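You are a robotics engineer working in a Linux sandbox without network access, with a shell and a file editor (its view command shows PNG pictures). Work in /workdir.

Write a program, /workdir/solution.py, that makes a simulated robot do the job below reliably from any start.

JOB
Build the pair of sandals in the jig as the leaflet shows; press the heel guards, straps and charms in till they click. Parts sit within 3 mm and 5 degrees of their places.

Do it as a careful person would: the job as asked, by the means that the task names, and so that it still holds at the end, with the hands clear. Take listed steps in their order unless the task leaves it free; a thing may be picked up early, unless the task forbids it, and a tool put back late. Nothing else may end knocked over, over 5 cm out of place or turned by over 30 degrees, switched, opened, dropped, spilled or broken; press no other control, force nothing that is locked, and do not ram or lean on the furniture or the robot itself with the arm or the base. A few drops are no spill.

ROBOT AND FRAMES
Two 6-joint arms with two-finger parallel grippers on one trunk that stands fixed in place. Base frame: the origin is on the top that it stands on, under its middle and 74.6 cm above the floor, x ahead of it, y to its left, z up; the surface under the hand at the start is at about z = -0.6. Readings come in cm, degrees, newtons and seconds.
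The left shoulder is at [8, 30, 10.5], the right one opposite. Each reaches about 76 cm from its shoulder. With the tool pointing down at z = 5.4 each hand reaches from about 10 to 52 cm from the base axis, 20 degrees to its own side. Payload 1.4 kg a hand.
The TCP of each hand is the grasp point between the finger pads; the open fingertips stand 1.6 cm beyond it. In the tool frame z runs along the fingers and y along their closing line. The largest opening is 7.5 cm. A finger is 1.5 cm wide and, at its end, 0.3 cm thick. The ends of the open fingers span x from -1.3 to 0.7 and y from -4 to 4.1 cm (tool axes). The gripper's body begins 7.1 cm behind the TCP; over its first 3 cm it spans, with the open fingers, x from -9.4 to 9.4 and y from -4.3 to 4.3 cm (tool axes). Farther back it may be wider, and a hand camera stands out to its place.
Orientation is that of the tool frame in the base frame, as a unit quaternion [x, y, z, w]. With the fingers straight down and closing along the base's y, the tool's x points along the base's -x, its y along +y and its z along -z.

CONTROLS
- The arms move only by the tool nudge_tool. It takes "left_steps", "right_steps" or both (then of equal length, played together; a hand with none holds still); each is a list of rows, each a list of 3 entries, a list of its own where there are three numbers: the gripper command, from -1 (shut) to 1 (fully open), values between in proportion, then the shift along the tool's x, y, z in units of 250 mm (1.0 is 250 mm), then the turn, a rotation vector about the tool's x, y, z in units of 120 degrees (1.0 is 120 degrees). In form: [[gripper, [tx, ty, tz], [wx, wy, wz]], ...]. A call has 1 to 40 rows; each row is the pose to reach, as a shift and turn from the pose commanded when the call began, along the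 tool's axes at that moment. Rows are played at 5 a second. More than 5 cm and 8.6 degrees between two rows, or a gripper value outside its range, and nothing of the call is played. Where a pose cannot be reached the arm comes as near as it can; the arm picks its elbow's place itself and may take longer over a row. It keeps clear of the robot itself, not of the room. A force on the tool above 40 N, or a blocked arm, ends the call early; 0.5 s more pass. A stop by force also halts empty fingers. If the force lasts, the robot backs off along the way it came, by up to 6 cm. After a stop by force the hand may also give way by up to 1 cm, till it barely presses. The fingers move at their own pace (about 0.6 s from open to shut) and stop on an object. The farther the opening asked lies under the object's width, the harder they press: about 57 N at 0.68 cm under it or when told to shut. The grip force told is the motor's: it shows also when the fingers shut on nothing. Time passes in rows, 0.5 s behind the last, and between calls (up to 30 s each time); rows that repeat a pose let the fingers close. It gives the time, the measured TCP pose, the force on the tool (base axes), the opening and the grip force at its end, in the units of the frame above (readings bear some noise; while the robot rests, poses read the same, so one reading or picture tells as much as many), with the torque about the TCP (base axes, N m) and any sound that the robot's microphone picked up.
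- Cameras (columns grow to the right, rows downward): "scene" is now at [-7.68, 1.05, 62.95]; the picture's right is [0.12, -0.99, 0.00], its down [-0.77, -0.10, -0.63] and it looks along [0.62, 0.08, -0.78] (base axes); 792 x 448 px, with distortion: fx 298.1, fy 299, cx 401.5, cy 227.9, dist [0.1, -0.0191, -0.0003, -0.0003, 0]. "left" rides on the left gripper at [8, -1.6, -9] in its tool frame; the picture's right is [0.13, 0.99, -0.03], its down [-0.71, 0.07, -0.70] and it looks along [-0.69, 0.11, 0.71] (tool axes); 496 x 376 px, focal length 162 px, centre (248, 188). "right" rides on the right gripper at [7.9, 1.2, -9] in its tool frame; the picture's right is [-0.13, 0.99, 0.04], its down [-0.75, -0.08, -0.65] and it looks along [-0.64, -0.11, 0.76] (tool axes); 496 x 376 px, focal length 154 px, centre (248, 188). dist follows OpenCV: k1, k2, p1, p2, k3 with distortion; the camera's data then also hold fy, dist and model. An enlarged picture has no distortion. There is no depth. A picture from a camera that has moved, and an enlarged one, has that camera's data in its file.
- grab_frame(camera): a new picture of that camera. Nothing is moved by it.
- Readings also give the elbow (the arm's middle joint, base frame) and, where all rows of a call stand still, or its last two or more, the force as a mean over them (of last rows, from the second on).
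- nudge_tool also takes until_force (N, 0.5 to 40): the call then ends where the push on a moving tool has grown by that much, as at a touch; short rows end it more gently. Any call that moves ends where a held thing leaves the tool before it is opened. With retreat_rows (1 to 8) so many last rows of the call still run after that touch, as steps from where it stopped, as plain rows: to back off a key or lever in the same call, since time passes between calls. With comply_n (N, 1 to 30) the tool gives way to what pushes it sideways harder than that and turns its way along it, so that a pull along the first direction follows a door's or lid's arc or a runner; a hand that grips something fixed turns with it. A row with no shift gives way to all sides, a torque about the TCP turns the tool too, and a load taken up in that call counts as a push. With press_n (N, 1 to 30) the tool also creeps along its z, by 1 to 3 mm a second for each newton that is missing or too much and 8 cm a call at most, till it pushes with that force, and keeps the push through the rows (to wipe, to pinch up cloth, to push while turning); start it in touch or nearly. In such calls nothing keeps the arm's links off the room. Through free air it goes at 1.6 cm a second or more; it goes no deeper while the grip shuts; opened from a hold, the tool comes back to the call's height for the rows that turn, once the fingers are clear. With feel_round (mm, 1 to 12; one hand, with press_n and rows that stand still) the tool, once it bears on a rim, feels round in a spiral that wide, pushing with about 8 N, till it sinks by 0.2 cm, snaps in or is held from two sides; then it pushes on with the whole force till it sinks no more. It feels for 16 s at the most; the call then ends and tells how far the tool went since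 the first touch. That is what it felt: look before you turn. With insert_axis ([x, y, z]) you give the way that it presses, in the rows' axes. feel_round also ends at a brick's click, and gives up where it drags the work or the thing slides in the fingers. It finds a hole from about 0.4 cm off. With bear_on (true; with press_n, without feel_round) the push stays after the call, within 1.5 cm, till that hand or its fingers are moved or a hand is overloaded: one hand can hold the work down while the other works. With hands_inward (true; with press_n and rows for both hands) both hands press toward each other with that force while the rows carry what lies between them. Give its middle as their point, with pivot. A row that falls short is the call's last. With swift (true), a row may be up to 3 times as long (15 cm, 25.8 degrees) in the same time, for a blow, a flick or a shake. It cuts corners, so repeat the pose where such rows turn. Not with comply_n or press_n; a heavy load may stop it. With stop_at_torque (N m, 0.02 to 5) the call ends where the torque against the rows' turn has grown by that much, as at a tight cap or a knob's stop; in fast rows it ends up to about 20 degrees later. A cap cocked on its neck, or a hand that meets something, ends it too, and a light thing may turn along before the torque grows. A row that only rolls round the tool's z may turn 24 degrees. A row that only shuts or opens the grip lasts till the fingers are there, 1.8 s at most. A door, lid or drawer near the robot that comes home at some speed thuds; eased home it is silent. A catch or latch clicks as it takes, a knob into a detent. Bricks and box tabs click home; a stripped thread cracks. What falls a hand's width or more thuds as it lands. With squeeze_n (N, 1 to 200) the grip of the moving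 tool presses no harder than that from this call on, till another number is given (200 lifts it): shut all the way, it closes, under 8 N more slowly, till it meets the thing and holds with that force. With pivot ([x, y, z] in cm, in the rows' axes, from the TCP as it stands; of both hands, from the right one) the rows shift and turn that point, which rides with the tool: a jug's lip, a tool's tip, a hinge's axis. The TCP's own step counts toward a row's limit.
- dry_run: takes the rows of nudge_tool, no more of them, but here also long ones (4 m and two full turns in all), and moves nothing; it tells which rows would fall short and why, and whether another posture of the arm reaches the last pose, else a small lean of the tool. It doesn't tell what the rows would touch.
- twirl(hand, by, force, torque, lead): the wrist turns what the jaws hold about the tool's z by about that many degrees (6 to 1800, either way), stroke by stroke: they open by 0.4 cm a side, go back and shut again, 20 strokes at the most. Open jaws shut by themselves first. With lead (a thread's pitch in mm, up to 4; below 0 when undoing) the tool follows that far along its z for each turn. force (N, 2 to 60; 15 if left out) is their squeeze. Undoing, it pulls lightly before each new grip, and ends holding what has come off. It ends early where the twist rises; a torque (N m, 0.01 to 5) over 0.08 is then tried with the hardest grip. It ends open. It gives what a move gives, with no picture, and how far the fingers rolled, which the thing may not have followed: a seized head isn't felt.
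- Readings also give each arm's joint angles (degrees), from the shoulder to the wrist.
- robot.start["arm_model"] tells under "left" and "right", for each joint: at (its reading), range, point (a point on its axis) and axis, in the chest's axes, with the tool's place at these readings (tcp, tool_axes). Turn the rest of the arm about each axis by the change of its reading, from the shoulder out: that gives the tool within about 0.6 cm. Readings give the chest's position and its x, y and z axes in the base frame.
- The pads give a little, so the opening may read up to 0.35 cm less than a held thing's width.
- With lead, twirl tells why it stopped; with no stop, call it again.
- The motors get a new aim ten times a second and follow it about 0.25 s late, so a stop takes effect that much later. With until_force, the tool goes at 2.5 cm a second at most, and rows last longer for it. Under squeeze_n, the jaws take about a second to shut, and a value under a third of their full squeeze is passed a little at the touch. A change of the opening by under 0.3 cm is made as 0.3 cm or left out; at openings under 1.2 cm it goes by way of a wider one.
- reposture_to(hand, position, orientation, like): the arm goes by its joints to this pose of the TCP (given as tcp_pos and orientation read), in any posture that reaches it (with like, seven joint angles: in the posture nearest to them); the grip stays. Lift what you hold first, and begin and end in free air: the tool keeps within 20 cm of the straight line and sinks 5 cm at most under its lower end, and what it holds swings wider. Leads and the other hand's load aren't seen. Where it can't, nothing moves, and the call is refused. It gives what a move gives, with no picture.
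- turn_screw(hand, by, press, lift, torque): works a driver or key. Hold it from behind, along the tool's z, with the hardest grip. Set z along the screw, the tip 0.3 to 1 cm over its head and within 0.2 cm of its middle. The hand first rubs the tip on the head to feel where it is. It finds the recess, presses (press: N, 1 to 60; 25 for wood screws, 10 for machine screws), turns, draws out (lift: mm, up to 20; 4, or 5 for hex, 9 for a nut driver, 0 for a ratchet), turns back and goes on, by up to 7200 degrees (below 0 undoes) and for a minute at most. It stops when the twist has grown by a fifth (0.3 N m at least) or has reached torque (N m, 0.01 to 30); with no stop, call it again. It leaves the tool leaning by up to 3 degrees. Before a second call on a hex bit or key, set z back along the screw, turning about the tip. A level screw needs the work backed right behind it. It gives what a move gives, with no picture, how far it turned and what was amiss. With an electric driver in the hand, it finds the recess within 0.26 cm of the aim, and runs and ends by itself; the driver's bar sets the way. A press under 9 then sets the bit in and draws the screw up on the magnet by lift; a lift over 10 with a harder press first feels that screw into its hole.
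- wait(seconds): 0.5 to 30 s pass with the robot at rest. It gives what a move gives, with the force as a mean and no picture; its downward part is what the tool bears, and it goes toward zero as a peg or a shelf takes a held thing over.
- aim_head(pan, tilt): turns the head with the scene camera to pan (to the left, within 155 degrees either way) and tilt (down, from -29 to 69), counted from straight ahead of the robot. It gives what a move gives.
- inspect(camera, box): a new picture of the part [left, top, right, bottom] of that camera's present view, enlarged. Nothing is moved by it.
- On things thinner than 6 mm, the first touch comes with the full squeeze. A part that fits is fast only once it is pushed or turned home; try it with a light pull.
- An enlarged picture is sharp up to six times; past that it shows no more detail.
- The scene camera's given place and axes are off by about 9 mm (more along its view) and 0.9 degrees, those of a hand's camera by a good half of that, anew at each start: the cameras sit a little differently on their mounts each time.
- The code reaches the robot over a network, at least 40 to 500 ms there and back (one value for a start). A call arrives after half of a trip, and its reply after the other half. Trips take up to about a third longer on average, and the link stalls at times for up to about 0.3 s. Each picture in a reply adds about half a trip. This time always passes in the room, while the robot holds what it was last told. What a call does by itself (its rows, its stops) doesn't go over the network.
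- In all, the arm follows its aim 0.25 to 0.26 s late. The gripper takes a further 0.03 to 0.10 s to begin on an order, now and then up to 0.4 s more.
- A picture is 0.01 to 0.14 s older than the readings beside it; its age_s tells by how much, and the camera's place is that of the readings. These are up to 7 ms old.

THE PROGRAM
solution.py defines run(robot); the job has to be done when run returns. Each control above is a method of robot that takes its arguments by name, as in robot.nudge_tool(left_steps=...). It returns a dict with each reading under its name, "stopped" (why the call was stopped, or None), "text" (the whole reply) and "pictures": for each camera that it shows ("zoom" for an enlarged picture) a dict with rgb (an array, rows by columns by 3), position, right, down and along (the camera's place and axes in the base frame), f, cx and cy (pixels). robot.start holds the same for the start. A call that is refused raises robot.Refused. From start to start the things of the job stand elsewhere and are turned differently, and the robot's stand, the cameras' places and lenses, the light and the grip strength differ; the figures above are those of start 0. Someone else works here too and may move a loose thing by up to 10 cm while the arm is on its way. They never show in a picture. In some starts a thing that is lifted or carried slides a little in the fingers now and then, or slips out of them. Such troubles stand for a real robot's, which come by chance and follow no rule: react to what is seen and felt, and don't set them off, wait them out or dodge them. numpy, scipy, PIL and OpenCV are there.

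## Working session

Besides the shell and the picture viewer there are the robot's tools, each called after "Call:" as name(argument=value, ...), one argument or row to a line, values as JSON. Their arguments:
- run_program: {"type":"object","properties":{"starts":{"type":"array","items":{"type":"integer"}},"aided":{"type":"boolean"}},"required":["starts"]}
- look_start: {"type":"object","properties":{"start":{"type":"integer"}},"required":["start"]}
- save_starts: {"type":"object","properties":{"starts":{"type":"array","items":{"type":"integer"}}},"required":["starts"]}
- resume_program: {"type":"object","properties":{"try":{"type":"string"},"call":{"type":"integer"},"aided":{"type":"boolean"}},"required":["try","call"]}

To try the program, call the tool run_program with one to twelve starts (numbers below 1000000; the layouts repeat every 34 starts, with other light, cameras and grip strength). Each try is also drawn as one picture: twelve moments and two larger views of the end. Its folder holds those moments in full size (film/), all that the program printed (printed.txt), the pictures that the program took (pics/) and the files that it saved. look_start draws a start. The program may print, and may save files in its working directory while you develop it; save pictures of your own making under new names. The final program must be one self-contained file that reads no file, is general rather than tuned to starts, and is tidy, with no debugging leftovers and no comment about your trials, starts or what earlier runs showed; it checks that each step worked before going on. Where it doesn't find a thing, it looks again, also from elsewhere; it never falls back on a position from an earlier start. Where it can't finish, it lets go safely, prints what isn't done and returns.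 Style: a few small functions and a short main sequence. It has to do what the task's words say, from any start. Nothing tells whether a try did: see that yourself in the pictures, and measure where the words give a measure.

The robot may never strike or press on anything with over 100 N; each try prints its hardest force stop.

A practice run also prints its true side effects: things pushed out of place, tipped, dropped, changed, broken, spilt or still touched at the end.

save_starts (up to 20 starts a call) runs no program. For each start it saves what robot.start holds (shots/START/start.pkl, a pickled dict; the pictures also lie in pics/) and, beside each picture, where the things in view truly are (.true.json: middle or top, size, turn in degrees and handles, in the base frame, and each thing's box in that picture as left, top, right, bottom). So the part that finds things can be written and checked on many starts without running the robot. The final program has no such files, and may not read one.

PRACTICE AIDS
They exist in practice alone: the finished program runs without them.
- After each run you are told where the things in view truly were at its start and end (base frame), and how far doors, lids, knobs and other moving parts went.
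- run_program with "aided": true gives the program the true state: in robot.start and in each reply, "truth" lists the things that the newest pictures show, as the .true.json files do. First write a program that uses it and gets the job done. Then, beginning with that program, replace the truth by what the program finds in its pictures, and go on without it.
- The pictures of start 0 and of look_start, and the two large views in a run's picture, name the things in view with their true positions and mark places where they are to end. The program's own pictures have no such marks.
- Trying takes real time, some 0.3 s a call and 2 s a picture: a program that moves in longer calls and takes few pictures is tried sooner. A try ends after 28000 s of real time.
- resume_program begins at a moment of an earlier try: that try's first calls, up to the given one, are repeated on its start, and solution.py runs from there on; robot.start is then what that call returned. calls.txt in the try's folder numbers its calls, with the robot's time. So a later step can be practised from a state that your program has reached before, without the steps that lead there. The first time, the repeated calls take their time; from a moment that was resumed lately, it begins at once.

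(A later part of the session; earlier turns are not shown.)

```bash
cd /workdir; cat src/6_moves.py src/7_bench.py
```

```text
# ------------------------------------------------------------------ keeping clear

def box(low, high, step):
    """Points on a box's faces."""
    sides = [np.linspace(a, b, int((b - a) / step) + 2) for a, b in zip(low, high)]
    grid = np.stack(np.meshgrid(*sides), -1).reshape(-1, 3)
    return grid[((grid == low) | (grid == high)).any(1)]


BODY = np.vstack([box((-9.4, -4.6, -11), (1.5, 4.6, -7.1), 1.6), box((1.5, -3.3, -11), (9.6, 3.3, -7.3), 1.6),
                  box((-8.5, -4, -20), (0, 4, -11), 3)])
BODY_CORNERS = np.vstack([box((-9.4, -4.6, -11), (9.6, 4.6, -7.1), 6), box((-8.5, -4, -20), (0, 4, -19), 9)])
# The right hand as the balls that the robot keeps clear of itself: place, radius, and shift in y for each cm of opening
HAND_BALLS = np.array([(8.4, 1.9, -10.8, 2.9, 0), (-5.8, 0, -9.3, 5.8, 0), *((x, y * side, z, radius, shift * side) for side in (-1, 1)
                      for x, y, z, radius, shift in ((-.8, 3.1, -7.8, 2.6, 0), (-.5, 0, 0, 2.6, .5), (-.3, 1.4, -5.9, 2.9, .5), (-7.7, 1.1, -6.1, 3.4, .5)))])
FOOT_BALLS = np.array([(0, y, z, 3) for y in np.linspace(-7.1, 7.1, 7) for z in (-9, -6)])
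UPPER_ARM_BALLS = np.array([(0, 0, z, 3.2 if z else 3.6) for z in range(0, 27, 3)])
TRUNK_BALLS = np.vstack([(-1.2, 0, 2.6, 5.2), np.linspace((0, 0, 6, 1.4), (-7, 0, 60, 1.4), 19)])
BASE_PLATE = rounded(8.6, 21.7, .2)


def bones(arm, q):
    """Points along the arm's links, from the shoulder to the hand."""
    frames = arm.base @ chain(q)
    local = {1: [(0, 0, 0), (0, 0, 9), (0, 0, 18)], 2: [(0, 0, 0), (-6, 0, 3), (-6, 0, 10), (-6, 0, 17)], 3: [(0, 0, 0), (-4.5, 0, 6)], 5: [(0, 0, 0)]}
    return np.concatenate([move(frames[..., j, :, :], points) for j, points in local.items()], -2)


class Room:
    """The height of all that stands on the table, widened for fingers, hands and links."""
    chart = Chart((-72, -60), (72, 48), .2)

    def __init__(self, heights):
        self.fine = cv2.dilate(heights, cv2.getStructuringElement(cv2.MORPH_CROSS, (3, 3)))
        self.wide = cv2.dilate(heights, cv2.getStructuringElement(cv2.MORPH_ELLIPSE, (9, 9)))
        self.vast = cv2.dilate(heights, np.ones((51, 51), 'uint8'))

    def headroom(self, heights, points):
        return (points[..., 2] - self.chart.lookup(heights, points)).min(-1)

    def in_sight(self, eye, point):
        """Whether nothing but the point's close surroundings hides it."""
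        ray = point + unit(eye - point)[..., None, :] * np.arange(1.5, 12, .4)[:, None]
        return self.headroom(self.fine, ray) > 0


def stamp(heights, mesh, T):
    """Raises the height map by a shape."""
    triangles = move(T, mesh.tri)
    triangles = triangles[np.cross(triangles[:, 1] - triangles[:, 0], triangles[:, 2] - triangles[:, 0])[:, 2] > 1e-5]
    low = np.maximum(Room.chart.cells(triangles.min((0, 1))).astype(int) - 1, 0)
    area = heights[low[1]:low[1] + int(5 * mesh.size) + 4, low[0]:low[0] + int(5 * mesh.size) + 4]
    layer, tops = np.zeros_like(area), triangles[..., 2].max(1)
    for k in np.argsort(tops) if area.size else []:
        Room.chart.paint(layer, triangles[k, :, :2] - low * Room.chart.step, tops[k])
    for floor in mesh.floors:
        Room.chart.paint(layer, move(T, floor)[:, :2] - low * Room.chart.step, move(T, floor)[:, 2].max())
    np.maximum(area, layer, out=area)


def bare_table(stand):
    """Height map of the walls, the jig with its bolts and the arms' base plates."""
    x, y, _ = np.moveaxis(Room.chart.points(), -1, 0)
    heights = np.where((x < TABLE[0, 0] - 4) | (y > TABLE[1, 1]), 99, 0).astype('f')
    for outline, height in [(PLATE, JIG_TOP), *((pocket, POCKET_FLOOR) for pocket in POCKETS)]:
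        Room.chart.paint(heights, outline, height)
    for side, bolt in zip((-1, 1), BOLTS):
        Room.chart.paint(heights, circle(.6, 12, bolt[:2]), .65)
        Room.chart.paint(heights, move(stand, ring(BASE_PLATE + (6, 30 * side), 0)), 1.3)
    Room.chart.paint(heights, move(stand, ring(circle(6), 0)), 3)
    return heights


def distance(a, b):
    """The least distance between two sets of points."""
    return norm(a[..., None, :] - b[..., None, :, :], axis=-1).min((-1, -2))


def self_gap(arm, q, opening):
    """How far the hand keeps from the trunk and from both arms' feet and upper arms, as the robot reckons it."""
    read, other = q - arm.terms[2], arm.other
    centres = HAND_BALLS[:, :3] + np.multiply.outer(opening, HAND_BALLS[:, 4:] * (0, 1, 0))
    hand = move(arm.place(read), centres * (1, -1 if arm.side == 'left' else 1, 1))
    pieces = [(arm.base, FOOT_BALLS, 0), (arm.base @ chain(read)[..., 1, :, :], UPPER_ARM_BALLS, 0), (arm.stand, TRUNK_BALLS, .3),
              (other.base, FOOT_BALLS, .8), (other.base @ chain(other.home)[1], UPPER_ARM_BALLS, .8)]
    gaps = [norm(hand[..., None, :] - move(T, balls[:, :3])[..., None, :, :], axis=-1) - balls[:, 3] - doubt for T, balls, doubt in pieces]
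    return (np.concatenate(gaps, -1).min(-1) - HAND_BALLS[:, 3]).min(-1)


def arm_is_clear(arm, q, room, margin=.7):
    """Whether the links clear the room and the trunk, and the arm clears the other arm."""
    other, T, links = arm.other, arm.place(q), bones(arm, q)
    hand, other_hand = (move(place, [(-3.8, 0, -6.1), (4, 0, -10)]) for place in (T, other.place(other.home)))
    other_arm = np.vstack([bones(other, other.home), other_hand])
    wrist = move(inv(arm.base), links[..., -1:, :])[..., 0, :2]
    spare = [arm.leeway(q) - 1, norm(wrist, axis=-1) - 5.5, room.headroom(room.vast, links[..., 1:, :]) - 4,
             distance(links, other_arm) - 11.5, distance(links, move(arm.stand, TRUNK_BALLS[:, :3])) - 8.5,
             distance(move(T, BODY_CORNERS), other_arm[2:]) - 6.5, distance(hand, other_hand) - 16.5]
    return np.min(spare + [abs(q - barred).max(-1) - 6 for barred in arm.barred], 0) > margin


def joint_path(postures, stride):
    """Postures from the first through all others, so spaced that the tool moves at most `stride` cm between them."""
    path = [postures[:1]]
    for a, b in zip(postures, postures[1:]):
        T = forward(np.linspace(a, b, 21))
        fastest = max(norm(gap(T[:-1], T[1:]).reshape(-1, 2, 3) / [[1], [1.8]], axis=2).max(), abs(b - a).max() / 50)
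        path.append(np.linspace(a, b, int(np.ceil(20 * fastest / stride)) + 1)[1:])
    return np.vstack(path)


def detours(start, goal):
    """Postures by which a route might lead, the shortest ways first."""
    def vias(q):
        tucked = [np.array([q[0], *middle, 0, q[5]]) for middle in ((-10, 110, 75), (-15, 85, 80))]
        higher = [via for via in (inverse(lift(height) @ forward(q)) for height in (3.5, 2, 1)) if leeway(via) > 1.5]
        raised = [q - (0, back, 0, 0, 0, 0) for back in (0, 5, 10, 16, 24)] + higher[:1]
        return [[via] for via in raised + tucked] + [[q - (0, 6, 0, 0, 0, 0), via] for via in tucked]
    ways = [np.array([start, *a, *b[::-1], goal]) for a in vias(start) for b in vias(goal)]
    yield from sorted(ways, key=lambda way: norm(np.diff(way, axis=0) * (1, 1, .8, .5, .4, .3), axis=1).sum())
    for _ in range(150):
        yield np.array([start, *(np.array([start, goal]) + RANDOM.normal((0, -10, 0, -5, 0, 0), 14, (2, 6))), goal])


def plan_route(arm, goal, room, load=np.zeros((0, 3))):
    """A joint path on which the hand and its load gain height quickly and pass well over everything."""
    opening = max(arm.width, arm.opening)
    points = np.vstack([BODY, finger_points(opening)[::3], load])
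    least_gap = min(1, *self_gap(arm, np.array([arm.q, goal]), opening)) - .25
    for height, way in itertools.product((2.5, 1.4), detours(arm.q, goal) if arm.leeway(goal) > 0 else []):
        path = joint_path(way, 1.2)
        T = arm.place(path)
        travelled = np.r_[0, norm(np.diff(T[:, :2, 3], axis=0), axis=1).cumsum()]
        free = room.headroom(room.wide, move(T, points))
        needed = np.minimum(height, np.minimum(free[0] + .4 * travelled, free[-1] + .4 * (travelled[-1] - travelled)))
        clear = arm_is_clear(arm, path, room, 0) & (self_gap(arm, path, opening) > least_gap)
        if (free > needed - .3).all() and clear[clear.argmax():].all() and clear[:8].any():
            return way
    raise Trouble('no clear way for the %s arm' % arm.side)


def travel(arm, goal, room, load=np.zeros((0, 3))):
    """Follows a clear route to the posture; slowly where it passes tall things, as a fast arm cuts corners."""
    way = plan_route(arm, goal, room, load)
    passed = move(arm.place(joint_path(way, 3)), np.vstack([BODY_CORNERS, finger_points(max(arm.width, arm.opening))[::9]]))
    tight = (Room.chart.lookup(room.vast, passed) > np.maximum(passed[..., 2], 8)).any()
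    path = joint_path(np.vstack([arm.command, arm.commands(way[1:])]), 1.5 if tight else 3.2 if len(load) else 4.3)
    arm.play(np.vstack([path[1:], path[-1:]]))
    log('  travelled', tight, norm(gap(arm.place(goal), arm.tool)[:3])) if tight or norm(gap(arm.place(goal), arm.tool)[:3]) > 1.5 else 0  # DEV
    if norm(gap(arm.place(goal), arm.tool)[:3]) > 2.5:
        arm.barred.append(goal)
        arm.synchronise()
        raise Trouble('the %s arm is held up' % arm.side)


def park(arm, room, swing=50, bow=-30):
    """Raises the arm out of the other one's way, swung outward and bowed forward by as nearly these angles as it can."""
    wanted = swing if arm.side == 'left' else -swing, bow
    for turned, shoulder in sorted(itertools.product(range(-60, 61, 10), range(-30, 21, 10)), key=lambda way: abs(np.subtract(way, wanted)) @ (3, 1)):
        q = np.array([turned, shoulder, 55 - .8 * shoulder, 75, 0, 0])
        if arm_is_clear(arm, q, room) and room.headroom(room.wide, move(arm.place(q), np.vstack([BODY, (0, 0, TIP)]))) > 2:
            arm.home = q
            return travel(arm, q, room) if abs(arm.q - q).max() > 5 else None
    raise Trouble('no room to park the %s arm' % arm.side)


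def natural(arm, point, lean, twist):
    """Tool orientations at a point: leaning outward from the arm's base, and twisted about the tool's axis."""
    radial = point - arm.base[:3, 3]
    return turn('z', np.degrees(np.arctan2(radial[1], radial[0]))) @ turn('y', 180. - lean) @ turn('z', twist)


def viewpoints(arm, point, size, room):
    """Postures from which the hand's camera sees the point well, with their costs."""
    spots = np.array([(1.5, 0, 7), (3, 0, 10), (-3, 0, 9), (-6, 0, 14)]) * (1, 1, 1 + size / 50)
    aside, lean, twist, spot = np.transpose(list(itertools.product((0, -45, 45), range(-30, 46, 15), range(-90, 91, 30), range(4))))
    R = turn('z', aside) @ natural(arm, point, lean, twist)
    T = pose(point - (R[:, :3, :3] @ spots[spot, :, None])[..., 0], R)
    q = arm.joints(T)
    good = arm.leeway(q) > 3
    T, q, cost = T[good], q[good], (abs(aside) / 15 + np.maximum(lean, -3 * lean) / 20 + abs(twist) / 90 + spot)[good]
    free = room.headroom(room.wide, move(T, np.vstack([BODY, finger_points(WIDEST)])))
    good = arm_is_clear(arm, q, room) & (free > 1.5) & (self_gap(arm, q, WIDEST) > 1)
    return q[good], (cost + 4 * ~room.in_sight((T @ arm.mount)[:, :3, 3], point))[good]


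# ------------------------------------------------------------------ getting to know the work place

def pocket_white(view, jig=np.eye(4)):
    """The colour of the pockets' light grey floors."""
    spots = ring([(x * side, y) for side in (-1, 1) for x in (4, 5, 6) for y in range(-5, 6)], POCKET_FLOOR)
    pixels = view.project(move(jig, spots))
    x, y = pixels[view.shows(pixels)].round().astype(int).T
    colours = view.rgb[y, x].astype(float)
    return np.median(colours[colours.min(1) >= np.median(colours.min(1))], 0)


def sight_jig(view):
    """Where the jig seems to be, for a camera whose pose may be a few centimetres and degrees off."""
    chart = Chart((-18, -18), (18, 18), .25)
    fits = match_outlines(view, chart, .7, [PLATE, *POCKETS], np.arange(-12, 13, 2))
    guess = peaks(chart, .7 - JIG_TOP, *fits, 1, 1)[0][1]
    best = guess, 0
    for shake in range(12):
        start = nudged(guess, RANDOM.normal(0, (.4, .4, .8, 3, 3, 1)) * (shake > 0))
        best = max(best, fit(JIG, guess, [view], (5, 5, 5, 9, 9, 9), scales=(6, 4, 3, 2, 1, 1), start=start), key=lambda f: f[1])
        if best[1] > .65:
            break
    return best


def calibrate(arm, room):
    """Shows the jig to the hand's camera from all round, and fits the arm's errors to that."""
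    middle, visited, whites = np.array([0, 0, JIG_TOP]), [], []
    spots = [middle + (x, y, 0) for x, y in ((0, 0), (-4, -4), (4, -4), (4, 4), (-4, 4))]
    for _ in range(18):
        q, cost = (np.concatenate(column) for column in zip(*(viewpoints(arm, spot, 30, room) for spot in spots)))
        novelty = np.min([norm((q - v) * (2, 1, 1, 1, 1, .5), axis=1) for v in visited], 0) if visited else 0
        visited.append(q[np.argmax(novelty - 8 * cost)])
        try:
            travel(arm, visited[-1], room)
        except Trouble:
            continue
        view = arm.view(middle, 26)
        T, score = fit(JIG, np.eye(4), [view], (1, 1, 1, 3, 3, 3), scales=(4, 3, 2, 1, 1))
        if score < .65:
            T, score = sight_jig(view)
        log('jig', arm.side, score, gap(np.eye(4), T))  # DEV
        if score > .55:
            arm.sightings.append((arm.read, arm.command - arm.read, inv(view.T) @ T))
            arm.calibrate()
            whites.append(pocket_white(view, T))
            arm.white = np.median(whites, 0)
        if len(arm.sightings) >= 10:
            log('calibrated', arm.side, arm.calibrate().std(0), arm.white)  # DEV
            return
    raise Trouble('the %s camera does not make out the jig' % arm.side)


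def scene_tiles(robot, whole):
    """Enlarged pictures that together cover the table within the arms' reach."""
    pixels = whole.project(Chart((-12, -76), (76, 76), 2).points().reshape(-1, 3))
    pixels = pixels[whole.shows(pixels)]
    width, height = whole.size // 4
    for top in np.arange(pixels[:, 1].min(), pixels[:, 1].max(), height - 8).clip(0, whole.size[1] - height):
        row = pixels[abs(pixels[:, 1] - top - height / 2) < height / 2, 0]
        for left in np.linspace(row.min(), row.max() - width, int(np.ceil((np.ptp(row) - 10) / (width - 10)))).clip(0):
            reply = robot.inspect(camera='scene', box=[int(left), int(top), int(left + width), int(top + height)])
            yield reply['pictures']['zoom']


def scene_view(robot):
    picture = robot.grab_frame(camera='scene')['pictures']['scene']
    return View(picture, camera_pose(picture))


def find_stand(robot):
    """The robot's pose in the jig's frame, roughly."""
    for pan in (0, 20, -20):
        robot.aim_head(pan=pan, tilt=60)
        T, score = find_jig(scene_view(robot))
        if score > .45:
            robot.aim_head(pan=float(.5 * np.degrees(np.arctan2(T[1, 3], T[0, 3]))), tilt=60)
            return inv(T)
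    raise Trouble('the jig is not in sight')


def overview(robot, stand, earlier=None):
    """A sharp picture of the whole table. Its camera is placed by the jig, or as in an earlier one."""
    picture = stitch(list(scene_tiles(robot, scene_view(robot))))
    if earlier:
        return View(picture, *earlier)
    view = View(picture, stand @ camera_pose(picture))
    T, score = fit(JIG, np.eye(4), [view.cropped((0, 0, 0), 34)], (1.5, 1.5, 1.5, 1, 1, 3), scales=(5, 3, 2, 1, 1))
    view.T = inv(T) @ view.T
    view.white = pocket_white(view)
    log('overview', score, gap(np.eye(4), T), view.white)  # DEV
    return view


def robot_silhouette(view, arms):
    """Mask of what the robot itself covers in the view."""
    ball, stand = box((-3.2,) * 3, (3.2,) * 3, 10), arms[0].stand
    pieces = [move(stand, np.vstack([ring(circle(5.5), 0), ring(circle(2.5, 8, (-8, 0)), 35)]))]
    for arm in arms:
        joints = np.vstack([move(arm.base, (0, 0, -7)), bones(arm, arm.q)[[0, 3, 4, 7, 8, 9]]])
        pieces += [np.vstack([a + ball, b + ball]) for a, b in zip(joints, joints[1:])]
        pieces += [move(arm.tool, np.vstack([BODY_CORNERS, finger_points(WIDEST)])), move(arm.base, ring(BASE_PLATE, -10))]
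    return np.any([silhouette(view, piece) for piece in pieces], 0)


def feel_height(arm, room):
    """Touches the jig with the shut fingers, to learn how far they stand from the camera."""
    spots = ring([(0, y) for y in range(-8, 9, 2)], JIG_TOP)
    spots = spots[Room.chart.lookup(room.wide, spots) <= JIG_TOP + .01]
    grasps = make_grasps([((0, 0, 0), 0, 0, 0), ((0, 0, 0), 90, 0, 0)], np.arange(-15., 16, 5), [(.07, 0, 0)], (0,))
    costs = workable(arm, lift(.6) @ pose(spots), grasps, np.zeros((len(spots), len(grasps.pose))), room, 1)
    if np.isfinite(costs).any():
        i, k = np.unravel_index(costs.argmin(), costs.shape)
        T, arm.opening = pose(spots[i]) @ grasps.pose[k], 0
        travel(arm, arm.joints(lift(1.5) @ T), room)
        arm.touch_down(T, JIG_TOP)
        log('touch', arm.side, move(arm.tool, finger_points(0))[:, 2].min() - JIG_TOP, arm.terms[1, :3])  # DEV
        arm.touches.append((arm.read, arm.command - arm.read))
        arm.calibrate()
        arm.rise(2)


def hover(part, T, heights):
    """How far a part at T would float over what lies under it; below 0 if it would be sunk in that."""
    points = move(T, part.mesh.points)
    drops = points[:, 2].min() - Room.chart.lookup(heights, points)
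    return drops[abs(drops).argmin()]


class Bench:
    """The two arms, and what is known of the things on the table."""

    def __init__(self, robot):
        self.robot, self.stand, self.active, self.scene_camera = robot, find_stand(robot), None, None
        self.rack, self.parts = make_parts()
        self.jig, self.ground = self.parts[0].host, bare_table(self.stand)
        self.arms = left, right = Arm(robot, 'left', self.stand), Arm(robot, 'right', self.stand)
        left.other, right.other = right, left
        self.clutter = (4.7 + 1.2 * (Room.chart.points()[..., 1] - 15).clip(0, 18)).astype('f')
        self.unseen = np.ones(PLAN.shape, bool)

    def things(self):
        return [thing for thing in (self.jig, self.rack, *self.parts) if thing.T is not None]

    def loose(self):
        return [part for part in self.parts if part.T is not None and not part.placed and all(part is not arm.load for arm in self.arms)]

    def neighbours(self, part, reach):
        distances = {other: part.distance_to([*other.outline, other.middle]) for other in self.loose() if other is not part}
        return [other for other in sorted(distances, key=distances.get) if distances[other] < reach]

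    def at_rest(self, part, T):
        """The pose, freed of small errors in tilt and height."""
        rests = np.concatenate(part.symmetry[:, :3, :3] @ np.transpose(part.rests), 1).T @ T[:3, :3].T
        middle, level = pose(move(T, part.mesh.middle)), rests[:, 2].min() < -.995
        if level:
            T = middle @ righted(rests[rests[:, 2].argmin()]) @ inv(middle) @ T
        drop = hover(part, T, self.heights(part))
        return lift(-drop * (drop < .62 * level)) @ T

    def confirm(self, part, T):
        """Takes a part's pose from a close look. What was taken for a small unknown thing there was this part."""
        part.T, part.confirmed, part.seen_closely, part.searches, part.hints = T, True, True, [], []
        if not in_its_host(part):
            part.T = self.at_rest(part, T)
        for patch in self.unknown_things():
            self.clutter[patch & Room.chart.lookup(patch, [part.middle[:2], *part.outline]).any()] = 0

    def lying_on(self, part):
        return [other for other in self.neighbours(part, 0) if other.middle[2] > part.middle[2] + .3 and other.mesh.size < part.mesh.size]

    def in_the_way(self, part):
        """Loose parts that lie on this one or on the jig, or behind the jig where the sandals would bar the way to them."""
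        others = sorted((other for other in self.loose() if other is not part), key=lambda other: other.middle[1])
        behind = [other for other in others if abs(other.middle[0]) < 22 and other.middle[1] > (9 if other.kind == 'charm' else 19)]
        return self.lying_on(part) + [other for other in others if self.jig.distance_to([other.middle]) < -.3] + behind

    def heights(self, without=None):
        heights = self.ground.copy()
        for thing in self.things()[1:]:
            if thing is not without and all(thing is not arm.load for arm in self.arms):
                stamp(heights, thing.mesh, thing.T)
        return heights

    def room(self, without=None):
        return Room(np.maximum(self.heights(without), self.clutter))

    def blockers(self, arm, thing):
        """Triangles of all that may hide the thing from the hand's camera."""
        near = [other for other in self.things()[1:] if other is not thing and thing.distance_to([*other.outline, other.middle]) < 3]
        return np.vstack([move(arm.tool, finger_triangles(arm.width)), *(move(lift(.06) @ other.T, other.mesh.tri) for other in near)])

    def viewpoints(self, point, size, tried=()):
        """Ways to look at a point, unlike those tried, the best first: cost, line of sight, posture and arm."""
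        room, options = self.room(), []
        for arm in self.arms:
            q, cost = viewpoints(arm, point, size, room)
            sight = unit((arm.place(q) @ arm.mount)[:, :3, 3] - point)
            cost += norm(point - arm.base[:3, 3]) / 12 + (arm is not self.active) + sum(5 * sight @ way for way in tried)
            options += zip(cost, sight, q, itertools.repeat(arm))
        return sorted(options, key=lambda option: option[0])

    def go(self, arm, q, opening=None):
        """Takes an arm, with what it holds, to a posture, once the other arm is out of its way."""
        room = self.room()
        park(arm.other, room)
        self.active, arm.clicked = arm, False
        if arm.load:
            samples = arm.load.mesh.points[::len(arm.load.mesh.points) // 80]
            return travel(arm, q, room, move(inv(arm.grasp), samples))
        cramped = self_gap(arm, np.array([arm.q, q]), WIDEST).min() < 2
        if cramped:  # open fingers take up more room
            arm.grip(min(opening, arm.opening))
            travel(arm, q, room)
            return arm.grip(opening)
        arm.opening = opening
        travel(arm, q, room)

    def raise_arms(self, *posture):
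        """Parks both arms, first the one that has been at work. An arm that is stopped tries again."""
        for arm in sorted(self.arms, key=lambda arm: arm is not self.active) * 2:
            with contextlib.suppress(Trouble):
                park(arm, self.room(), *posture)

    def survey(self, bow):
        """Looks over the table for all that has no known place. What the arms hide depends on how far they bow."""
        self.raise_arms(0, bow)
        view = overview(self.robot, self.stand, self.scene_camera)
        self.scene_camera = view.T, view.white
        wanted = [thing for thing in (self.rack, *self.parts) if thing.T is None]
        clutter, unseen = find_parts(view, wanted, self.things(), self.ground, robot_silhouette(view, self.arms))
        clutter = np.where(self.unseen, clutter, (clutter | unseen) & (Room.chart.lookup(self.clutter, PLAN.points()) > 0))
        self.unseen &= unseen
        self.clutter = clutter_heights(clutter, self.unseen)
        snap_plan(self, view)  # DEV
        self.raise_arms()

    def look_over(self, point):
        """Looks round a point on the table with a hand's camera, for all that has no known place."""
        for _, _, q, arm in self.viewpoints(point, 30)[:1]:
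            self.go(arm, q, WIDEST)
            view = arm.view(point, 26)
            hand = np.any([silhouette(view, move(arm.tool, np.vstack(finger_rings(WIDEST, side)))) for side in (-1, 1)], 0)
            region = (norm(PLAN.points() - point, axis=-1) < 20) & (Room.chart.lookup(self.clutter, PLAN.points()) < 4)
            find_parts(view, [part for part in self.parts if part.T is None], self.things(), self.ground, hand, .48, region)
            log(' look_over', point, [p.name for p in self.parts if p.T is None]); snap(view, self.jig, self.jig.T)  # DEV

    def unknown_things(self):
        """Masks of the low things on the table that have not been recognised."""
        labels, count = ndimage.label(self.clutter > 0)
        return [labels == k for k in range(1, count + 1) if self.clutter[labels == k].max() < 4]

    def searches(self, part):
        """Ways to look for a part: where it was last, among unknown things, where the scene camera sees badly, and everywhere."""
        first = [np.zeros(3), *move(self.stand, [(16, 40, 0), (16, -40, 0)])]
        rest = [*ring(circle(9, 4), 0), *move(self.stand, [(x, y, 0) for x in (18, 36, 54, 0) for y in range(-54, 55, 18)])]
        unknown = [Room.chart.points()[patch].mean(0) for patch in self.unknown_things() if (self.ground[patch] > 0).mean() < .3]
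        ways = [(self.look_over, part.last_places[-1:]), (part.follow_hint, [.24] * 3), (self.look_over, sorted(unknown, key=norm)[:5] + first),
                (self.survey, (-30, 20)), (part.follow_hint, [.24] * 4), (self.look_over, rest), (part.follow_hint, [.24] * 4)]
        return [(search, where) for search, wheres in ways for where in wheres]

    def find(self, part):
        """Goes on with the search for a part till there is something that may be it."""
        part.searches = part.searches or self.searches(part)
        while part.searches:
            search, where = part.searches.pop(0)
            with contextlib.suppress(Trouble):
                search(where)
            if part.T is not None:
                return
        part.wrong_places = []
        raise Trouble('the %s is not in sight' % part.name)

    def prepare(self):
        self.survey(-30)
        for arm in self.arms:
            self.raise_arms()
            calibrate(arm, self.room())
            with contextlib.suppress(Trouble):
                feel_height(arm, self.room())
            self.active, arm.stand = arm, arm.base @ inv(arm.mounting)
        self.stand = (self.arms[0].stand + self.arms[1].stand) / 2
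        self.ground = bare_table(self.stand)
        self.survey(20)
```

```bash
cd /workdir; cat src/4_arm.py src/5_survey.py
```

```text
# ------------------------------------------------------------------ the arms

LINKS = [('z', (0, 0, 0)), ('y', (2, 0, 0)), ('y', (0, 0, 26.4)), ('y', (-6, 0, 24.5)), ('x', (0, 0, 7.4)), ('z', (0, 0, 0))]
TOOL = pose((4.4, 0, 16.63))
LIMITS = np.array([(-145, 145), (-88, 118), (24, 175), (-88, 88), (-88, 88), (-118, 118)])
FRICTION = np.array([.25, .7, -.55, .55, .55, .4])  # how far each joint trails its command, signed for dithering
STIFFNESS = np.array([2.44, 2.44, 2.44, .305, .305, .305])  # N cm per square degree
WIDEST, TIP = 7.5, 1.6
LEAST_GAP = .2  # how near a hand is planned to come to where the robot would stop it, to keep clear of itself
# A finger's cross-sections: z, back and front x, inner and outer y
FINGER = np.array([(TIP, -.5, .65, .005, .2), (-1.1, -3, .65, .08, .68), (-3, -5, .65, .2, 1.5), (-5.1, -9.5, .65, .28, 2.55)])


def chain(q):
    """Frames of the six joints and of the tool, in the arm's own frame."""
    frames = [np.eye(4)]
    for j, (axis, offset) in enumerate(LINKS):
        frames.append(frames[-1] @ pose(offset) @ turn(axis, q[..., j]))
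    return np.stack(frames[1:] + [frames[-1] @ TOOL], -3)


def forward(q):
    return chain(q)[..., -1, :, :]


def inverse(T):
    """Joint angles for tool poses in the arm's own frame; NaN where out of reach."""
    wrist = (T @ inv(TOOL))[..., :3, 3]
    q1 = np.arctan2(wrist[..., 1], wrist[..., 0])
    R = turn('z', -np.degrees(q1)) @ T
    pitch = (np.arctan2(R[..., 0, 2], R[..., 2, 2]) + np.pi / 4) % (2 * np.pi) - np.pi / 4
    x, z = norm(wrist[..., :2], axis=-1) - 2 - 7.4 * np.sin(pitch), wrist[..., 2] - 7.4 * np.cos(pitch)
    upper, fore = 26.4, np.hypot(6, 24.5)
    cos = (x * x + z * z - upper ** 2 - fore ** 2) / (2 * upper * fore)
    bend = np.arccos(np.where(abs(cos) < 1, cos, np.nan))
    q2 = np.arctan2(x, z) - np.arctan2(fore * np.sin(bend), upper + fore * np.cos(bend))
    q3 = bend + np.arctan2(6, 24.5)
    q5, q6 = -np.arcsin(np.clip(R[..., 1, 2], -1, 1)), np.arctan2(R[..., 1, 0], R[..., 1, 1])
    return np.degrees(np.stack([q1, q2, q3, pitch - q2 - q3, q5, q6], -1))


def leeway(q):
    """Degrees to the nearest joint limit; those of a nearly straight elbow add little reach and count less."""
    return np.nan_to_num(np.minimum((q - LIMITS[:, 0]) / (1, 1, 3, 1, 1, 1), LIMITS[:, 1] - q).min(-1), nan=-99)


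def jacobian(q):
    """How the tool shifts and turns with each joint."""
    places = forward(q + np.r_[np.zeros((1, 6)), .01 * np.eye(6)])
    return gap(places[0], places[1:]).T / .01


def gravity_loads(q):
    """Rough moments of the arm's weight about its joints."""
    frames = chain(q)
    places, axes = frames[..., :6, :3, 3], np.stack([frames[..., j, :3, 'xyz'.index(a)] for j, (a, _) in enumerate(LINKS)], -2)
    masses = np.array([0, .6, 1.1, .75, .65, .8])
    centres = np.concatenate([places[..., :5, :], move(frames[..., 5, :, :], [(0, 0, 8.8)])], -2)
    levers = np.einsum('jk,...kx->...jx', np.triu(np.ones((6, 6))) * masses, centres) - masses[::-1].cumsum()[::-1, None] * places
    return (np.cross(levers, (0, 0, -.1)) * axes).sum(-1)


def finger_rings(width, side):
    return [np.array([(x, side * (y + width / 2), z) for x, y in ((back, inner), (front, inner), (front, outer), (back, outer))])
            for z, back, front, inner, outer in FINGER]


def finger_triangles(width):
    return np.vstack([loft(*finger_rings(width, side)) for side in (-1, 1)])


def finger_points(width):
    """Points on both fingers, for one opening or many."""
    points = []
    for z in TIP - np.array([0, .25, .5, .8, 1.2, 1.8, 2.7, 3.6, 4.6, 5.7, 6.8]):
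        back, front, inner, outer = (np.interp(-z, -FINGER[:, 0], column) for column in FINGER.T[1:])
        points += itertools.product(np.linspace(back, front, 5), (-outer, -inner, inner, outer), [z])
    return points + np.sign(points) * (0, .5, 0) * np.asarray(width)[..., None, None]


SHUT_TIPS = finger_points(0)[:20]


class Arm:
    """One arm: what its motors read (`read`), where its joints truly are (`q`), and its moves."""

    # Calibration terms: base pose, camera mount, joint offsets, and the joints' sag and play under load
    USUAL = np.array([[0] * 6, [0] * 6, [0] * 6, [.02, .04, .02, .2, .22, .2], [.14, .33, .15, .1, .11, .14]])
    SPREAD = np.array([[1.5, 1.5, 1.5, 1, 1.5, 2], [.45, .45, .8, .5, .5, .5], [1e-3, 1, 1.5, 2, 2, 2],
                       [.01, .02, .06, .15, .15, .1], [.05, .12, .05, .08, .05, .05]])

    def __init__(self, robot, side, stand):
        self.robot, self.side, self.stand, self.other = robot, side, stand, None
        self.mounting = pose((6, 30 if side == 'left' else -30, 10.5))
        self.picture = robot.start['pictures'][side]
        self.given_base, self.given_mount = stand @ self.mounting, inv(self.tool_reading(robot.start)) @ inv(self.mounting) @ camera_pose(self.picture)
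        self.sightings, self.touches, self.bias, self.opening, self.white = [], [], np.zeros(6), WIDEST, np.full(3, 150.)
        self.load, self.grasp, self.span, self.clicked, self.barred = None, None, None, False, []
        self.least_gap = LEAST_GAP
        self.use(self.USUAL)
        self.take_readings(robot.start)
        self.synchronise()
        self.home = self.q

    def use(self, terms):
        self.terms, self.base = terms, nudged(self.given_base, terms[0])
        self.mount = self.given_mount @ nudged(np.eye(4), terms[1])

    def errors(self, read, drive=0.):
        loads = gravity_loads(read) - np.degrees(STIFFNESS) / 100 * drive
        return self.terms[2] + self.terms[3] * loads + self.terms[4] * np.tanh(loads / (.27, .2, .35, .08, .14, .18))

    def tool_reading(self, reply):
        R = Rotation.from_quat(reply[self.side + '_orientation']).as_matrix()
        return inv(self.mounting) @ pose(reply[self.side + '_tcp_pos'], R)

    def take_readings(self, reply):
        """Blends the joint readings with the tool's finer position reading."""
        a, sign = reply[self.side + '_joint angles'], -1 if self.side == 'left' else 1
        read = np.array([sign * a[0], a[1], a[3], a[4], sign * (a[5] - 90), sign * a[6]])
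        slopes, miss = jacobian(read), gap(forward(read), self.tool_reading(reply))
        trust = slopes.T / np.array([.015, .015, .015, .08, .08, .08]) ** 2
        self.read = read + np.linalg.solve(np.eye(6) / .04 ** 2 + trust @ slopes, trust @ miss)
        self.reply, self.width = reply, reply[self.side + '_grip_width']

    def synchronise(self):
        """Commands the present pose outright, so that the next rows start from a known command."""
        self.command = self.read
        for back in (0, .5, 2):
            target = self.read.clip(LIMITS[:, 0] + back, LIMITS[:, 1] - back) - (0, 0, back, 0, 0, 0)
            T = self.mounting @ forward(target)
            try:
                self.take_readings(self.robot.reposture_to(
                    hand=self.side, position=T[:3, 3].tolist(), like=self.reply[self.side + '_joint angles'],
                    orientation=Rotation.from_matrix(T[:3, :3]).as_quat().tolist()))
            except self.robot.Refused:
                continue
            self.command = target
            return

    @property
    def q(self):
        return self.read + self.errors(self.read, self.command - self.read)

    @property
    def tool(self):
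        return self.place(self.q)

    def place(self, q):
        return self.base @ forward(q)

    def joints(self, T):
        return inverse(inv(self.base) @ T)

    def leeway(self, q):
        return leeway(q - self.terms[2])

    def calibrate(self):
        """Fits the arm's errors to all sightings and touches of the jig."""
        read, drive, seen = (np.array(column) for column in zip(*self.sightings))

        def misses(x):
            self.use(x.reshape(5, 6) * self.SPREAD + self.USUAL)
            placed = self.place(read + self.errors(read, drive)) @ self.mount @ seen
            felt = [move(self.place(at + self.errors(at, push)), finger_points(0))[:, 2].min() - JIG_TOP for at, push in self.touches]
            return np.r_[(gap(np.eye(4), placed) / [.05, .05, .05, .12, .12, .12]).ravel(), np.array(felt) / .015, x]
        best = least_squares(misses, ((self.terms - self.USUAL) / self.SPREAD).ravel(), loss='soft_l1', f_scale=2.5, max_nfev=20)
        misses(best.x)
        return best.fun[:6 * len(read)].reshape(-1, 6)  # DEV

    def rows(self, commands):
        steps = inv(forward(self.command)) @ forward(commands)
        return {self.side + '_steps': [[self.opening / 3.75 - 1, (s[:3, 3] / 25).tolist(), (w / 120).tolist()] for s, w in zip(steps, angles(steps))]}

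    def play(self, commands, **options):
        for first in range(0, len(commands), 24):
            part = np.array(commands[first:first + 24])
            try:
                self.take_readings(self.robot.nudge_tool(**self.rows(part), **options))
            except self.robot.Refused as refusal:
                self.synchronise()
                raise Trouble(refusal)
            self.command = part[-1]
            self.clicked |= any(sound in self.reply['text'] for sound in ('snap', 'click'))
            if self.reply['stopped'] or 'short' in self.reply['text']:
                why = self.reply['stopped'] or 'the arm fell short'
                log('STOP', self.reply['stopped'], self.reply['text'][:0], self.read, part[-1])  # DEV
                if not self.reply['stopped']:
                    self.barred.append(self.command + self.errors(self.command))
                for arm in self, self.other:  # a stop resets the commands of both
                    arm.take_readings(self.reply)
                    arm.synchronise()
                if 'squeeze_n' not in options:
                    raise Trouble(why)

    def commands(self, path):
        return path - self.errors(path - self.terms[2]) + self.bias

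    def shake(self, path, strengths, extra=0., **options):
        """Follows the tool poses while all joints shake, by so many times their friction, and then stands still."""
        q = self.joints(path)
        if self.leeway(q).min() < 0:
            raise Trouble('the %s arm cannot reach there' % self.side)
        commands = self.commands(q) + extra
        shakes = np.outer(strengths * (-1) ** np.arange(len(path)), FRICTION)
        self.play(np.vstack([commands + shakes, commands[-1:]]), **options)

    def glide(self, goal, settle=0, stride=.8, extra=0.):
        """Moves the tool straight to the goal; a fading shake of `settle` rows more takes out the joints' friction."""
        start = self.tool
        step = gap(start, goal)
        count = int(max(norm(step[:3]), norm(step[3:]) / 3) / stride) + 2
        shares = np.r_[np.linspace(0, 1, count + 1)[1:], np.ones(settle)]
        path = np.array([nudged(start, share * step) for share in shares])
        self.shake(path, np.r_[np.full(count, 2.5), np.linspace(2.8, 1, settle)], extra)

    def settle(self, goal, tolerance, points=((0, 0, TIP),)):
        """Glides to the goal till these points of the tool lie within the tolerance of their places. Returns the miss."""
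        for tried in range(4):
            if tried == 2 and (abs(self.joints(goal) - self.q) > .4 + abs(FRICTION)).any():
                self.synchronise()
            self.glide(goal, 10)
            self.bias = (self.bias + .25 * (self.joints(goal) - self.q).clip(-.4, .4)).clip(-.35, .35)
            miss = norm((move(self.tool, points) - move(goal, points)) * (1, 1, .6), axis=1).max()
            log('  settle', miss, gap(goal, self.tool))  # DEV
            if miss < tolerance:
                break
        return miss

    def rise(self, height):
        """Goes straight up, as far as the arm can."""
        goals = pose(np.outer(np.linspace(height, .2, 8), (0, 0, 1))) @ self.tool
        self.glide(goals[np.argmax(self.leeway(self.joints(goals)) > 1)], 1, .5)

    def give(self, T, point):
        """How far the joints give for each newton with which a point that rides with the tool presses down."""
        force, lever = -self.base[2, :3], self.base[:3, :3].T @ (point - T[:3, 3])
        return jacobian(self.joints(T)).T @ np.r_[force, np.radians(np.cross(lever, force))] / STIFFNESS

    def stir(self, T, point, reach, twist, force=3):
        """Presses lightly with the point while the tool circles round the pose and turns to and fro."""
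        phase = np.linspace(0, 1, 22)
        size, way = abs(np.sin(np.pi * phase)) ** .5, np.exp(4j * np.pi * phase)
        steps = np.c_[reach * way.real, reach * way.imag, np.zeros((22, 3)), twist * np.sin(6 * np.pi * phase)] * size[:, None]
        self.shake(np.array([nudged(T, step) for step in steps]), np.full(22, 2.8), force * self.give(T, point))

    def push(self, T, point, forces):
        """Presses straight down with the point, with these forces one after the other."""
        self.shake(np.array([T] * len(forces)), np.full(len(forces), 2.), np.outer(forces, self.give(T, point)))

    def touch_down(self, T, level):
        """Lowers the fingers from the pose till they touch a surface near this level. Returns the surface's height."""
        T = lift(level - .2 - move(T, finger_points(self.width))[:, 2].min()) @ T
        self.glide(T, 2, .4)
        self.push(T, move(T, (0, 0, TIP)), np.array([1, 2, 3, 3, 3, 3]))
        return move(self.tool, finger_points(self.width))[:, 2].min()

    def grip(self, opening, squeeze=200):
        self.opening = np.clip(opening, 0, WIDEST)
        self.play([self.command] * 3, squeeze_n=squeeze)

    def pinch(self, squeeze):
        """Shuts the fingers with this force, till a soft thing gives way no more."""
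        for _ in range(4):
            before = self.width
            self.grip(0, squeeze)
            if squeeze > 8 or before - self.width < .06:
                break

    def view(self, point, size):
        """An enlarged picture of the ball of this size around the point."""
        camera = self.tool @ self.mount
        reply = self.robot.inspect(camera=self.side, box=zoom_box(View(self.picture, camera), point, size, 31))
        LAST[:] = reply, self  # DEV
        return View(reply['pictures']['zoom'], camera, self.white)


# ------------------------------------------------------------------ maps of the table

TABLE = np.array([(-60, -43), (60, 37)])  # its corners; walls stand at its left and far edges


class Chart:
    """A regular grid over part of the table; rows run along y."""

    def __init__(self, low, high, step):
        self.low, self.step = np.asarray(low, float), step
        self.shape = tuple(np.round((np.asarray(high) - low) / step).astype(int)[::-1] + 1)

    def cells(self, points):
        return (np.asarray(points)[..., :2] - self.low) / self.step

    def points(self, height=0.):
        y, x = np.indices(self.shape, 'f')
        return np.dstack([x * self.step + self.low[0], y * self.step + self.low[1], np.full_like(x, height)])

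    def lookup(self, image, points):
        x, y = np.moveaxis(np.nan_to_num(self.cells(points)).round().astype(int), -1, 0)
        return image[y.clip(0, self.shape[0] - 1), x.clip(0, self.shape[1] - 1)]

    def paint(self, image, outline, value):
        cv2.fillPoly(image, [np.round(self.cells(outline) * 16).astype('int32')], float(value), shift=4)


def stitch(tiles, focal=1200):
    """One large picture from enlarged ones that share their camera."""
    corners = np.array([(np.array([(0, 0), t['rgb'].shape[1::-1]]) - (t['cx'], t['cy'])) * focal / t['f'] for t in tiles])
    low = corners.min((0, 1))
    size = (corners.max((0, 1)) - low).astype(int).tolist()
    rgb = np.zeros((*size[::-1], 3), 'uint8')
    for tile, (first, _) in zip(tiles, corners):
        zoom = focal / tile['f']
        cv2.warpAffine(tile['rgb'], np.c_[zoom * np.eye(2), first - low + (zoom - 1) / 2], size, rgb, borderMode=cv2.BORDER_TRANSPARENT)
    return dict(tiles[0], rgb=rgb, f=focal, cx=-low[0], cy=-low[1])


def from_above(view, chart, height):
    """What the view shows on the level plane at this height, and where it shows anything."""
    pixels = view.project(chart.points(height)).astype('f')
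    image = cv2.remap(view.rgb, pixels, None, cv2.INTER_LINEAR)
    return image.astype('f'), view.shows(pixels) & image.any(-1)


def match_outlines(view, chart, height, outlines, turns):
    """For each cell: how well level outlines at this height, centred there, lie on edges, and at which turn."""
    image, shown = from_above(view, chart, height)
    field = edge_field(cv2.GaussianBlur(image, (0, 0), .6)) * ndimage.binary_erosion(shown, iterations=3)
    shape = [fft.next_fast_len(n + int(16 / chart.step)) for n in chart.shape]
    spectrum = fft.fft2(ndimage.gaussian_filter(field, .8).astype('F'), shape)
    corners = [o @ (1, 1j) for o in outlines]
    sides = [(a, b - a, int(abs(b - a) / chart.step * 2) + 1) for c in corners for a, b in zip(c, np.roll(c, -1))]
    samples = np.concatenate([a + span * (np.arange(n) + .5) / n for a, span, n in sides]) / chart.step
    normals = np.concatenate([np.full(n, -span ** 2 / abs(span) / n) for _, span, n in sides])
    best, best_turn = np.full(chart.shape, -1, 'f'), np.zeros(chart.shape, 'f')
    for angle in turns:
        way, template = np.exp(1j * np.radians(angle)), np.zeros(shape, 'F')
        at = samples * way
        np.add.at(template, (at.imag.round().astype(int), at.real.round().astype(int)), normals * way ** 2 / abs(normals).sum())
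        score = fft.ifft2(spectrum * fft.fft2(template).conj()).real[:chart.shape[0], :chart.shape[1]]
        best_turn[score > best] = angle
        best = np.maximum(best, score)
    return best, best_turn


def peaks(chart, height, score, turns, count, apart):
    """The best matches that lie this far apart, as (score, pose)."""
    score, found = score.copy(), []
    for _ in range(count):
        y, x = np.unravel_index(score.argmax(), score.shape)
        found.append((score[y, x], pose((*(chart.low + chart.step * np.array([x, y])), height)) @ turn('z', turns[y, x])))
        cv2.circle(score, (int(x), int(y)), int(apart / chart.step), -1, -1)
    return found


def find_jig(view):
    """The jig's pose in the frame that the view's camera is given in."""
    chart = Chart((10, -50), (66, 50), .35)
    fits = match_outlines(view, chart, .5, [PLATE, *POCKETS], np.arange(-150, -29, 3))
    score, T = peaks(chart, .5 - JIG_TOP, *fits, 1, 1)[0]
    return T, score


PLAN = Chart(*TABLE, .16)


def silhouette(view, points, height=.6):
    """Mask, on the plan of the table at this height, of what these points' hull hides in the view."""
    eye = view.T[:3, 3]
    flat = eye + (points - eye) * (eye[2] - height) / np.maximum(eye[2] - points[:, 2:], 1)
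    mask = np.zeros(PLAN.shape, 'uint8')
    PLAN.paint(mask, cv2.convexHull(flat[:, :2].astype('f'))[:, 0], 1)
    return cv2.dilate(mask, np.ones((5, 5), 'uint8')) > 0


def not_table(balanced, shown):
    """Mask of the plan's cells that do not have the table's colour."""
    soft = cv2.GaussianBlur(balanced, (0, 0), 1.2)
    colour, level = chroma(soft), soft.mean(-1)
    sample = shown & (abs(colour) > .07) & (level > .5)
    if not sample.any():
        return sample
    usual = np.median(colour.real[sample]) + 1j * np.median(colour.imag[sample])
    plain = (abs(colour - usual) < .05 + .2 * abs(usual)) & (level > .4 * np.median(level[sample]))
    return ndimage.binary_opening(shown & ~plain, iterations=2)


def thick_parts(mask, radius):
    """The portion of a mask on the plan that discs of this radius can cover."""
    core = ndimage.distance_transform_edt(mask) * PLAN.step > radius
    return ndimage.distance_transform_edt(~core) * PLAN.step < radius + .5 if core.any() else core


def likely_spots(part, balanced, allowed):
    """Points on the plan where a patch of the part's size and colour shows."""
    shade, sigma = tint(balanced, part.colour), part.mesh.size / 5 / PLAN.step
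    if part.colour == 'white':
        field = edge_field(150 * cv2.GaussianBlur(balanced, (0, 0), .6)) * allowed
        busy = ndimage.gaussian_filter(abs(field), sigma) - abs(ndimage.gaussian_filter(field, sigma))
        likeness = 3 * busy * cv2.GaussianBlur(shade * allowed, (0, 0), sigma / 2)
    else:
        likeness = cv2.GaussianBlur(shade * allowed, (0, 0), sigma) - .8 * cv2.blur(shade, (int(7 * sigma),) * 2) * (part.kind != 'rack')
    spots = peaks(PLAN, .6, likeness, 0 * likeness, 8, part.mesh.size / 2)
    return [T[:3, 3] for score, T in spots if score > max(.05, .3 * spots[0][0])]


def outline_poses(part, view, allowed):
    """For each good match of a long flat part's outline: both ways round that it may lie."""
    top, bottom = part.mesh.hull[:, 2].max(), part.mesh.hull[:, 2].min()
    chart = Chart(*TABLE, .3)
    score, turns = match_outlines(view, chart, top - bottom, part.outlines, np.arange(0, 360, 5))
    spots = peaks(chart, -bottom, score * PLAN.lookup(allowed, chart.points()), turns, 6, 5)
    return [T @ turn('z', [-2, 0, 2, 178, 180, 182]) for _, T in spots]


def lowered(mesh, T, eye, support):
    """The pose, slid along the line of sight till the shape rests on the support's height."""
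    sight = unit(move(T, mesh.middle) - eye)
    steps = np.arange(-6, 6, .02)[:, None] * sight
    clearance = move(T, mesh.hull)[:, 2].min() + steps[:, 2] - Room.chart.lookup(support, move(T, mesh.middle) + steps)
    return pose(steps[np.argmax(clearance <= 0)]) @ T if clearance.min() <= 0 else T


def matches(part, view, pose_sets, support, reach):
    """Score and pose of the best fit from each set of poses."""
    def plausible(T):
        middle = move(T, part.mesh.middle)
        return view.shows(view.project(middle)) and part.may_be_at(middle)
    found = []
    for poses in pose_sets:
        if plausible(poses[0]):
            close = view.cropped(move(poses[0], part.mesh.middle), 1.7 * part.mesh.size + 1)
            poses = np.array([lowered(part.mesh, T, view.T[:3, 3], support) for T in poses])
            raised = move(poses[0], part.mesh.hull)[:, 2].min() > .5
            found.append(best_pose(part, poses, close, reach, (.5, .5, .5, 8, 8, 10) if raised and part.outlines else (.5, .5, .1, 2, 2, 10), 2))
    return [(score, T) for score, T, _ in found if score > .24 and plausible(T)]


def best_assignment(group, options, least):
    """One pose or None for each of these like parts, no two in the same place."""
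    def worth(choice):
        places = [move(T, part.mesh.middle) for part, (_, T) in zip(group, choice) if T is not None]
        apart = all(norm(a - b) > 2.5 for a, b in itertools.combinations(places, 2))
        return sum(score for score, _ in choice) * apart
    return [T for _, T in max(itertools.product(*(found + [(least, None)] for found in options)), key=worth)]


def find_parts(view, wanted, known, ground, covered, least=.4, region=True):
    """Looks for the wanted parts, the large ones first. Returns the mask of other things on the table."""
    image, shown = from_above(view, PLAN, .6)
    balanced, heights, known = image / view.white.astype('f'), ground.copy(), list(known)
    shapes = [silhouette(view, move(thing.T, thing.mesh.hull)) for thing in known]
    foreign = not_table(balanced, shown) & ~covered
    for thing in known:
        stamp(heights, thing.mesh, thing.T)

    def kin(part):
        return -round(part.mesh.size), part.kind, part.colour

    def clutter():
        return ndimage.binary_fill_holes(foreign & ~np.any(shapes, 0))
    for _, group in itertools.groupby(sorted(wanted, key=kin), kin):
        group = list(group)
        part = group[0]
        allowed = shown & region & ~thick_parts(clutter(), 2.4 if part.mesh.size < 5 else 6)
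        allowed &= ~np.any([shape & (thing.colour == part.colour) for thing, shape in zip(known, shapes)], 0)
        options = [[] for _ in group]
        if part.outlines:
            sets, allowed = outline_poses(part, view, allowed & ~shapes[0]), allowed & shapes[0]
            options = [matches(one, view, sets, 0 * heights, .5) for one in group]
        if not part.outlines or any(one.carried for one in group):
            spots = likely_spots(part, balanced, allowed & ~(covered & (part.colour in ('white', 'dark'))))
            sets, support = [part.poses_at(spot, 8 + 30 / part.mesh.size) for spot in spots], heights * (part.kind != 'rack')
            options = [found + matches(one, view, sets, support, .3 * part.mesh.size) for one, found in zip(group, options)]
        log('options', part.name, [[round(float(s), 2) for s, _ in o] for o in options])  # DEV
        for one, found, T in zip(group, options, best_assignment(group, options, least)):
            one.T, one.seen_closely = T, False
            one.hints += [(score, move(other, one.mesh.middle) * (1, 1, 0)) for score, other in found]
            if T is not None:
                known.append(one)
                shapes.append(silhouette(view, move(T, one.mesh.hull)))
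                stamp(heights, one.mesh, T)
    fringe = ndimage.distance_transform_edt(~covered) * PLAN.step < 2.2
    return clutter() & ~fringe, fringe | ~shown


def clutter_heights(clutter, unseen):
    """Guesses the height of unknown things from their breadth. Tall ones stand at the back, where the leaflet leans."""
    inner = np.pad(clutter[6:-6, 6:-6], 6)
    labels, count = ndimage.label(ndimage.binary_opening(inner, iterations=3))
    radii = PLAN.step * np.array([0, *ndimage.maximum(ndimage.distance_transform_edt(labels), labels, np.arange(count) + 1)])
    areas, y = (np.bincount(labels.ravel()) * PLAN.step ** 2 * (radii > 0))[labels], PLAN.points()[..., 1]
    leaflet, tall = (areas > 400) & (y > 10), (radii[labels] > 2.2) & (y > 10)
    partly_seen = ndimage.binary_dilation((areas > 5) & (y > 24) & ~tall, iterations=12)  # a box may have the table's colour
    heights = np.where(tall | partly_seen, 10, np.minimum(1.5 * radii, 3.9)[labels])
    depth = PLAN.step * np.maximum.accumulate(leaflet).cumsum(0)
    if leaflet.any():  # its foot is straight, also where a part hides it
        usual = np.median(depth[:, depth[-1] > 0], axis=1, keepdims=True)
        depth = np.maximum(depth, usual * (depth[-1] > max(usual[-1, 0] - 8, 0)))
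    hidden_back = np.interp(y, (17.7, 33), (9, 36), left=0) * unseen
    return PLAN.lookup(np.maximum(np.where(depth > 0, 1 + 1.95 * depth, heights), hidden_back).astype('f'), Room.chart.points())
```

```bash
sleep 540; cat /tmp/k1.txt /tmp/k2.txt | grep -v "^ direct" | sed 's/\([0-9]\)\.[0-9]*/\1/g; s/  */ /g; s/pad.*//; s/ charm//; s/ heel//' | cut -c1-220 | head -70
```

```text
numpy/_core/fromnumeric.py:3860: RuntimeWarning: Mean of empty slice.
 return _methods._mean(a, axis=axis, dtype=dtype,
numpy/_core/_methods.py:144: RuntimeWarning: invalid value encountered in divide
 ret = ret.dtype.type(ret / rcount)
0 40s 28 moves 
2 47s 29 moves 
4 42s 31 moves [1 shove left sole]
6 42s 31 moves 
8 59s 34 moves [1 shove left sole]
10 37s 27 moves 
12 38s 29 moves [1 shove left sole]
14 49s 30 moves 
16 40s 30 moves 
18 60s 34 moves [1 shove teal guard]
20 40s 28 moves 
22 57s 31 moves 
24 48s 31 moves 
1 51s 33 moves [1 shove left sole]
3 35s 29 moves 
5 46s 33 moves [1 shove left sole] [1 shove right sole]
7 37s 28 moves 
9 46s 32 moves [1 shove left sole]
11 52s 31 moves 
13 41s 30 moves 
15 38s 29 moves 
17 31s 26 moves [1 shove left sole]
19 47s 31 moves 
21 39s 28 moves 
23 37s 29 moves 
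25 55s 32 moves [1 shove left sole]
27 39s 27 moves 
29 40s 30 moves [1 shove left sole]
```

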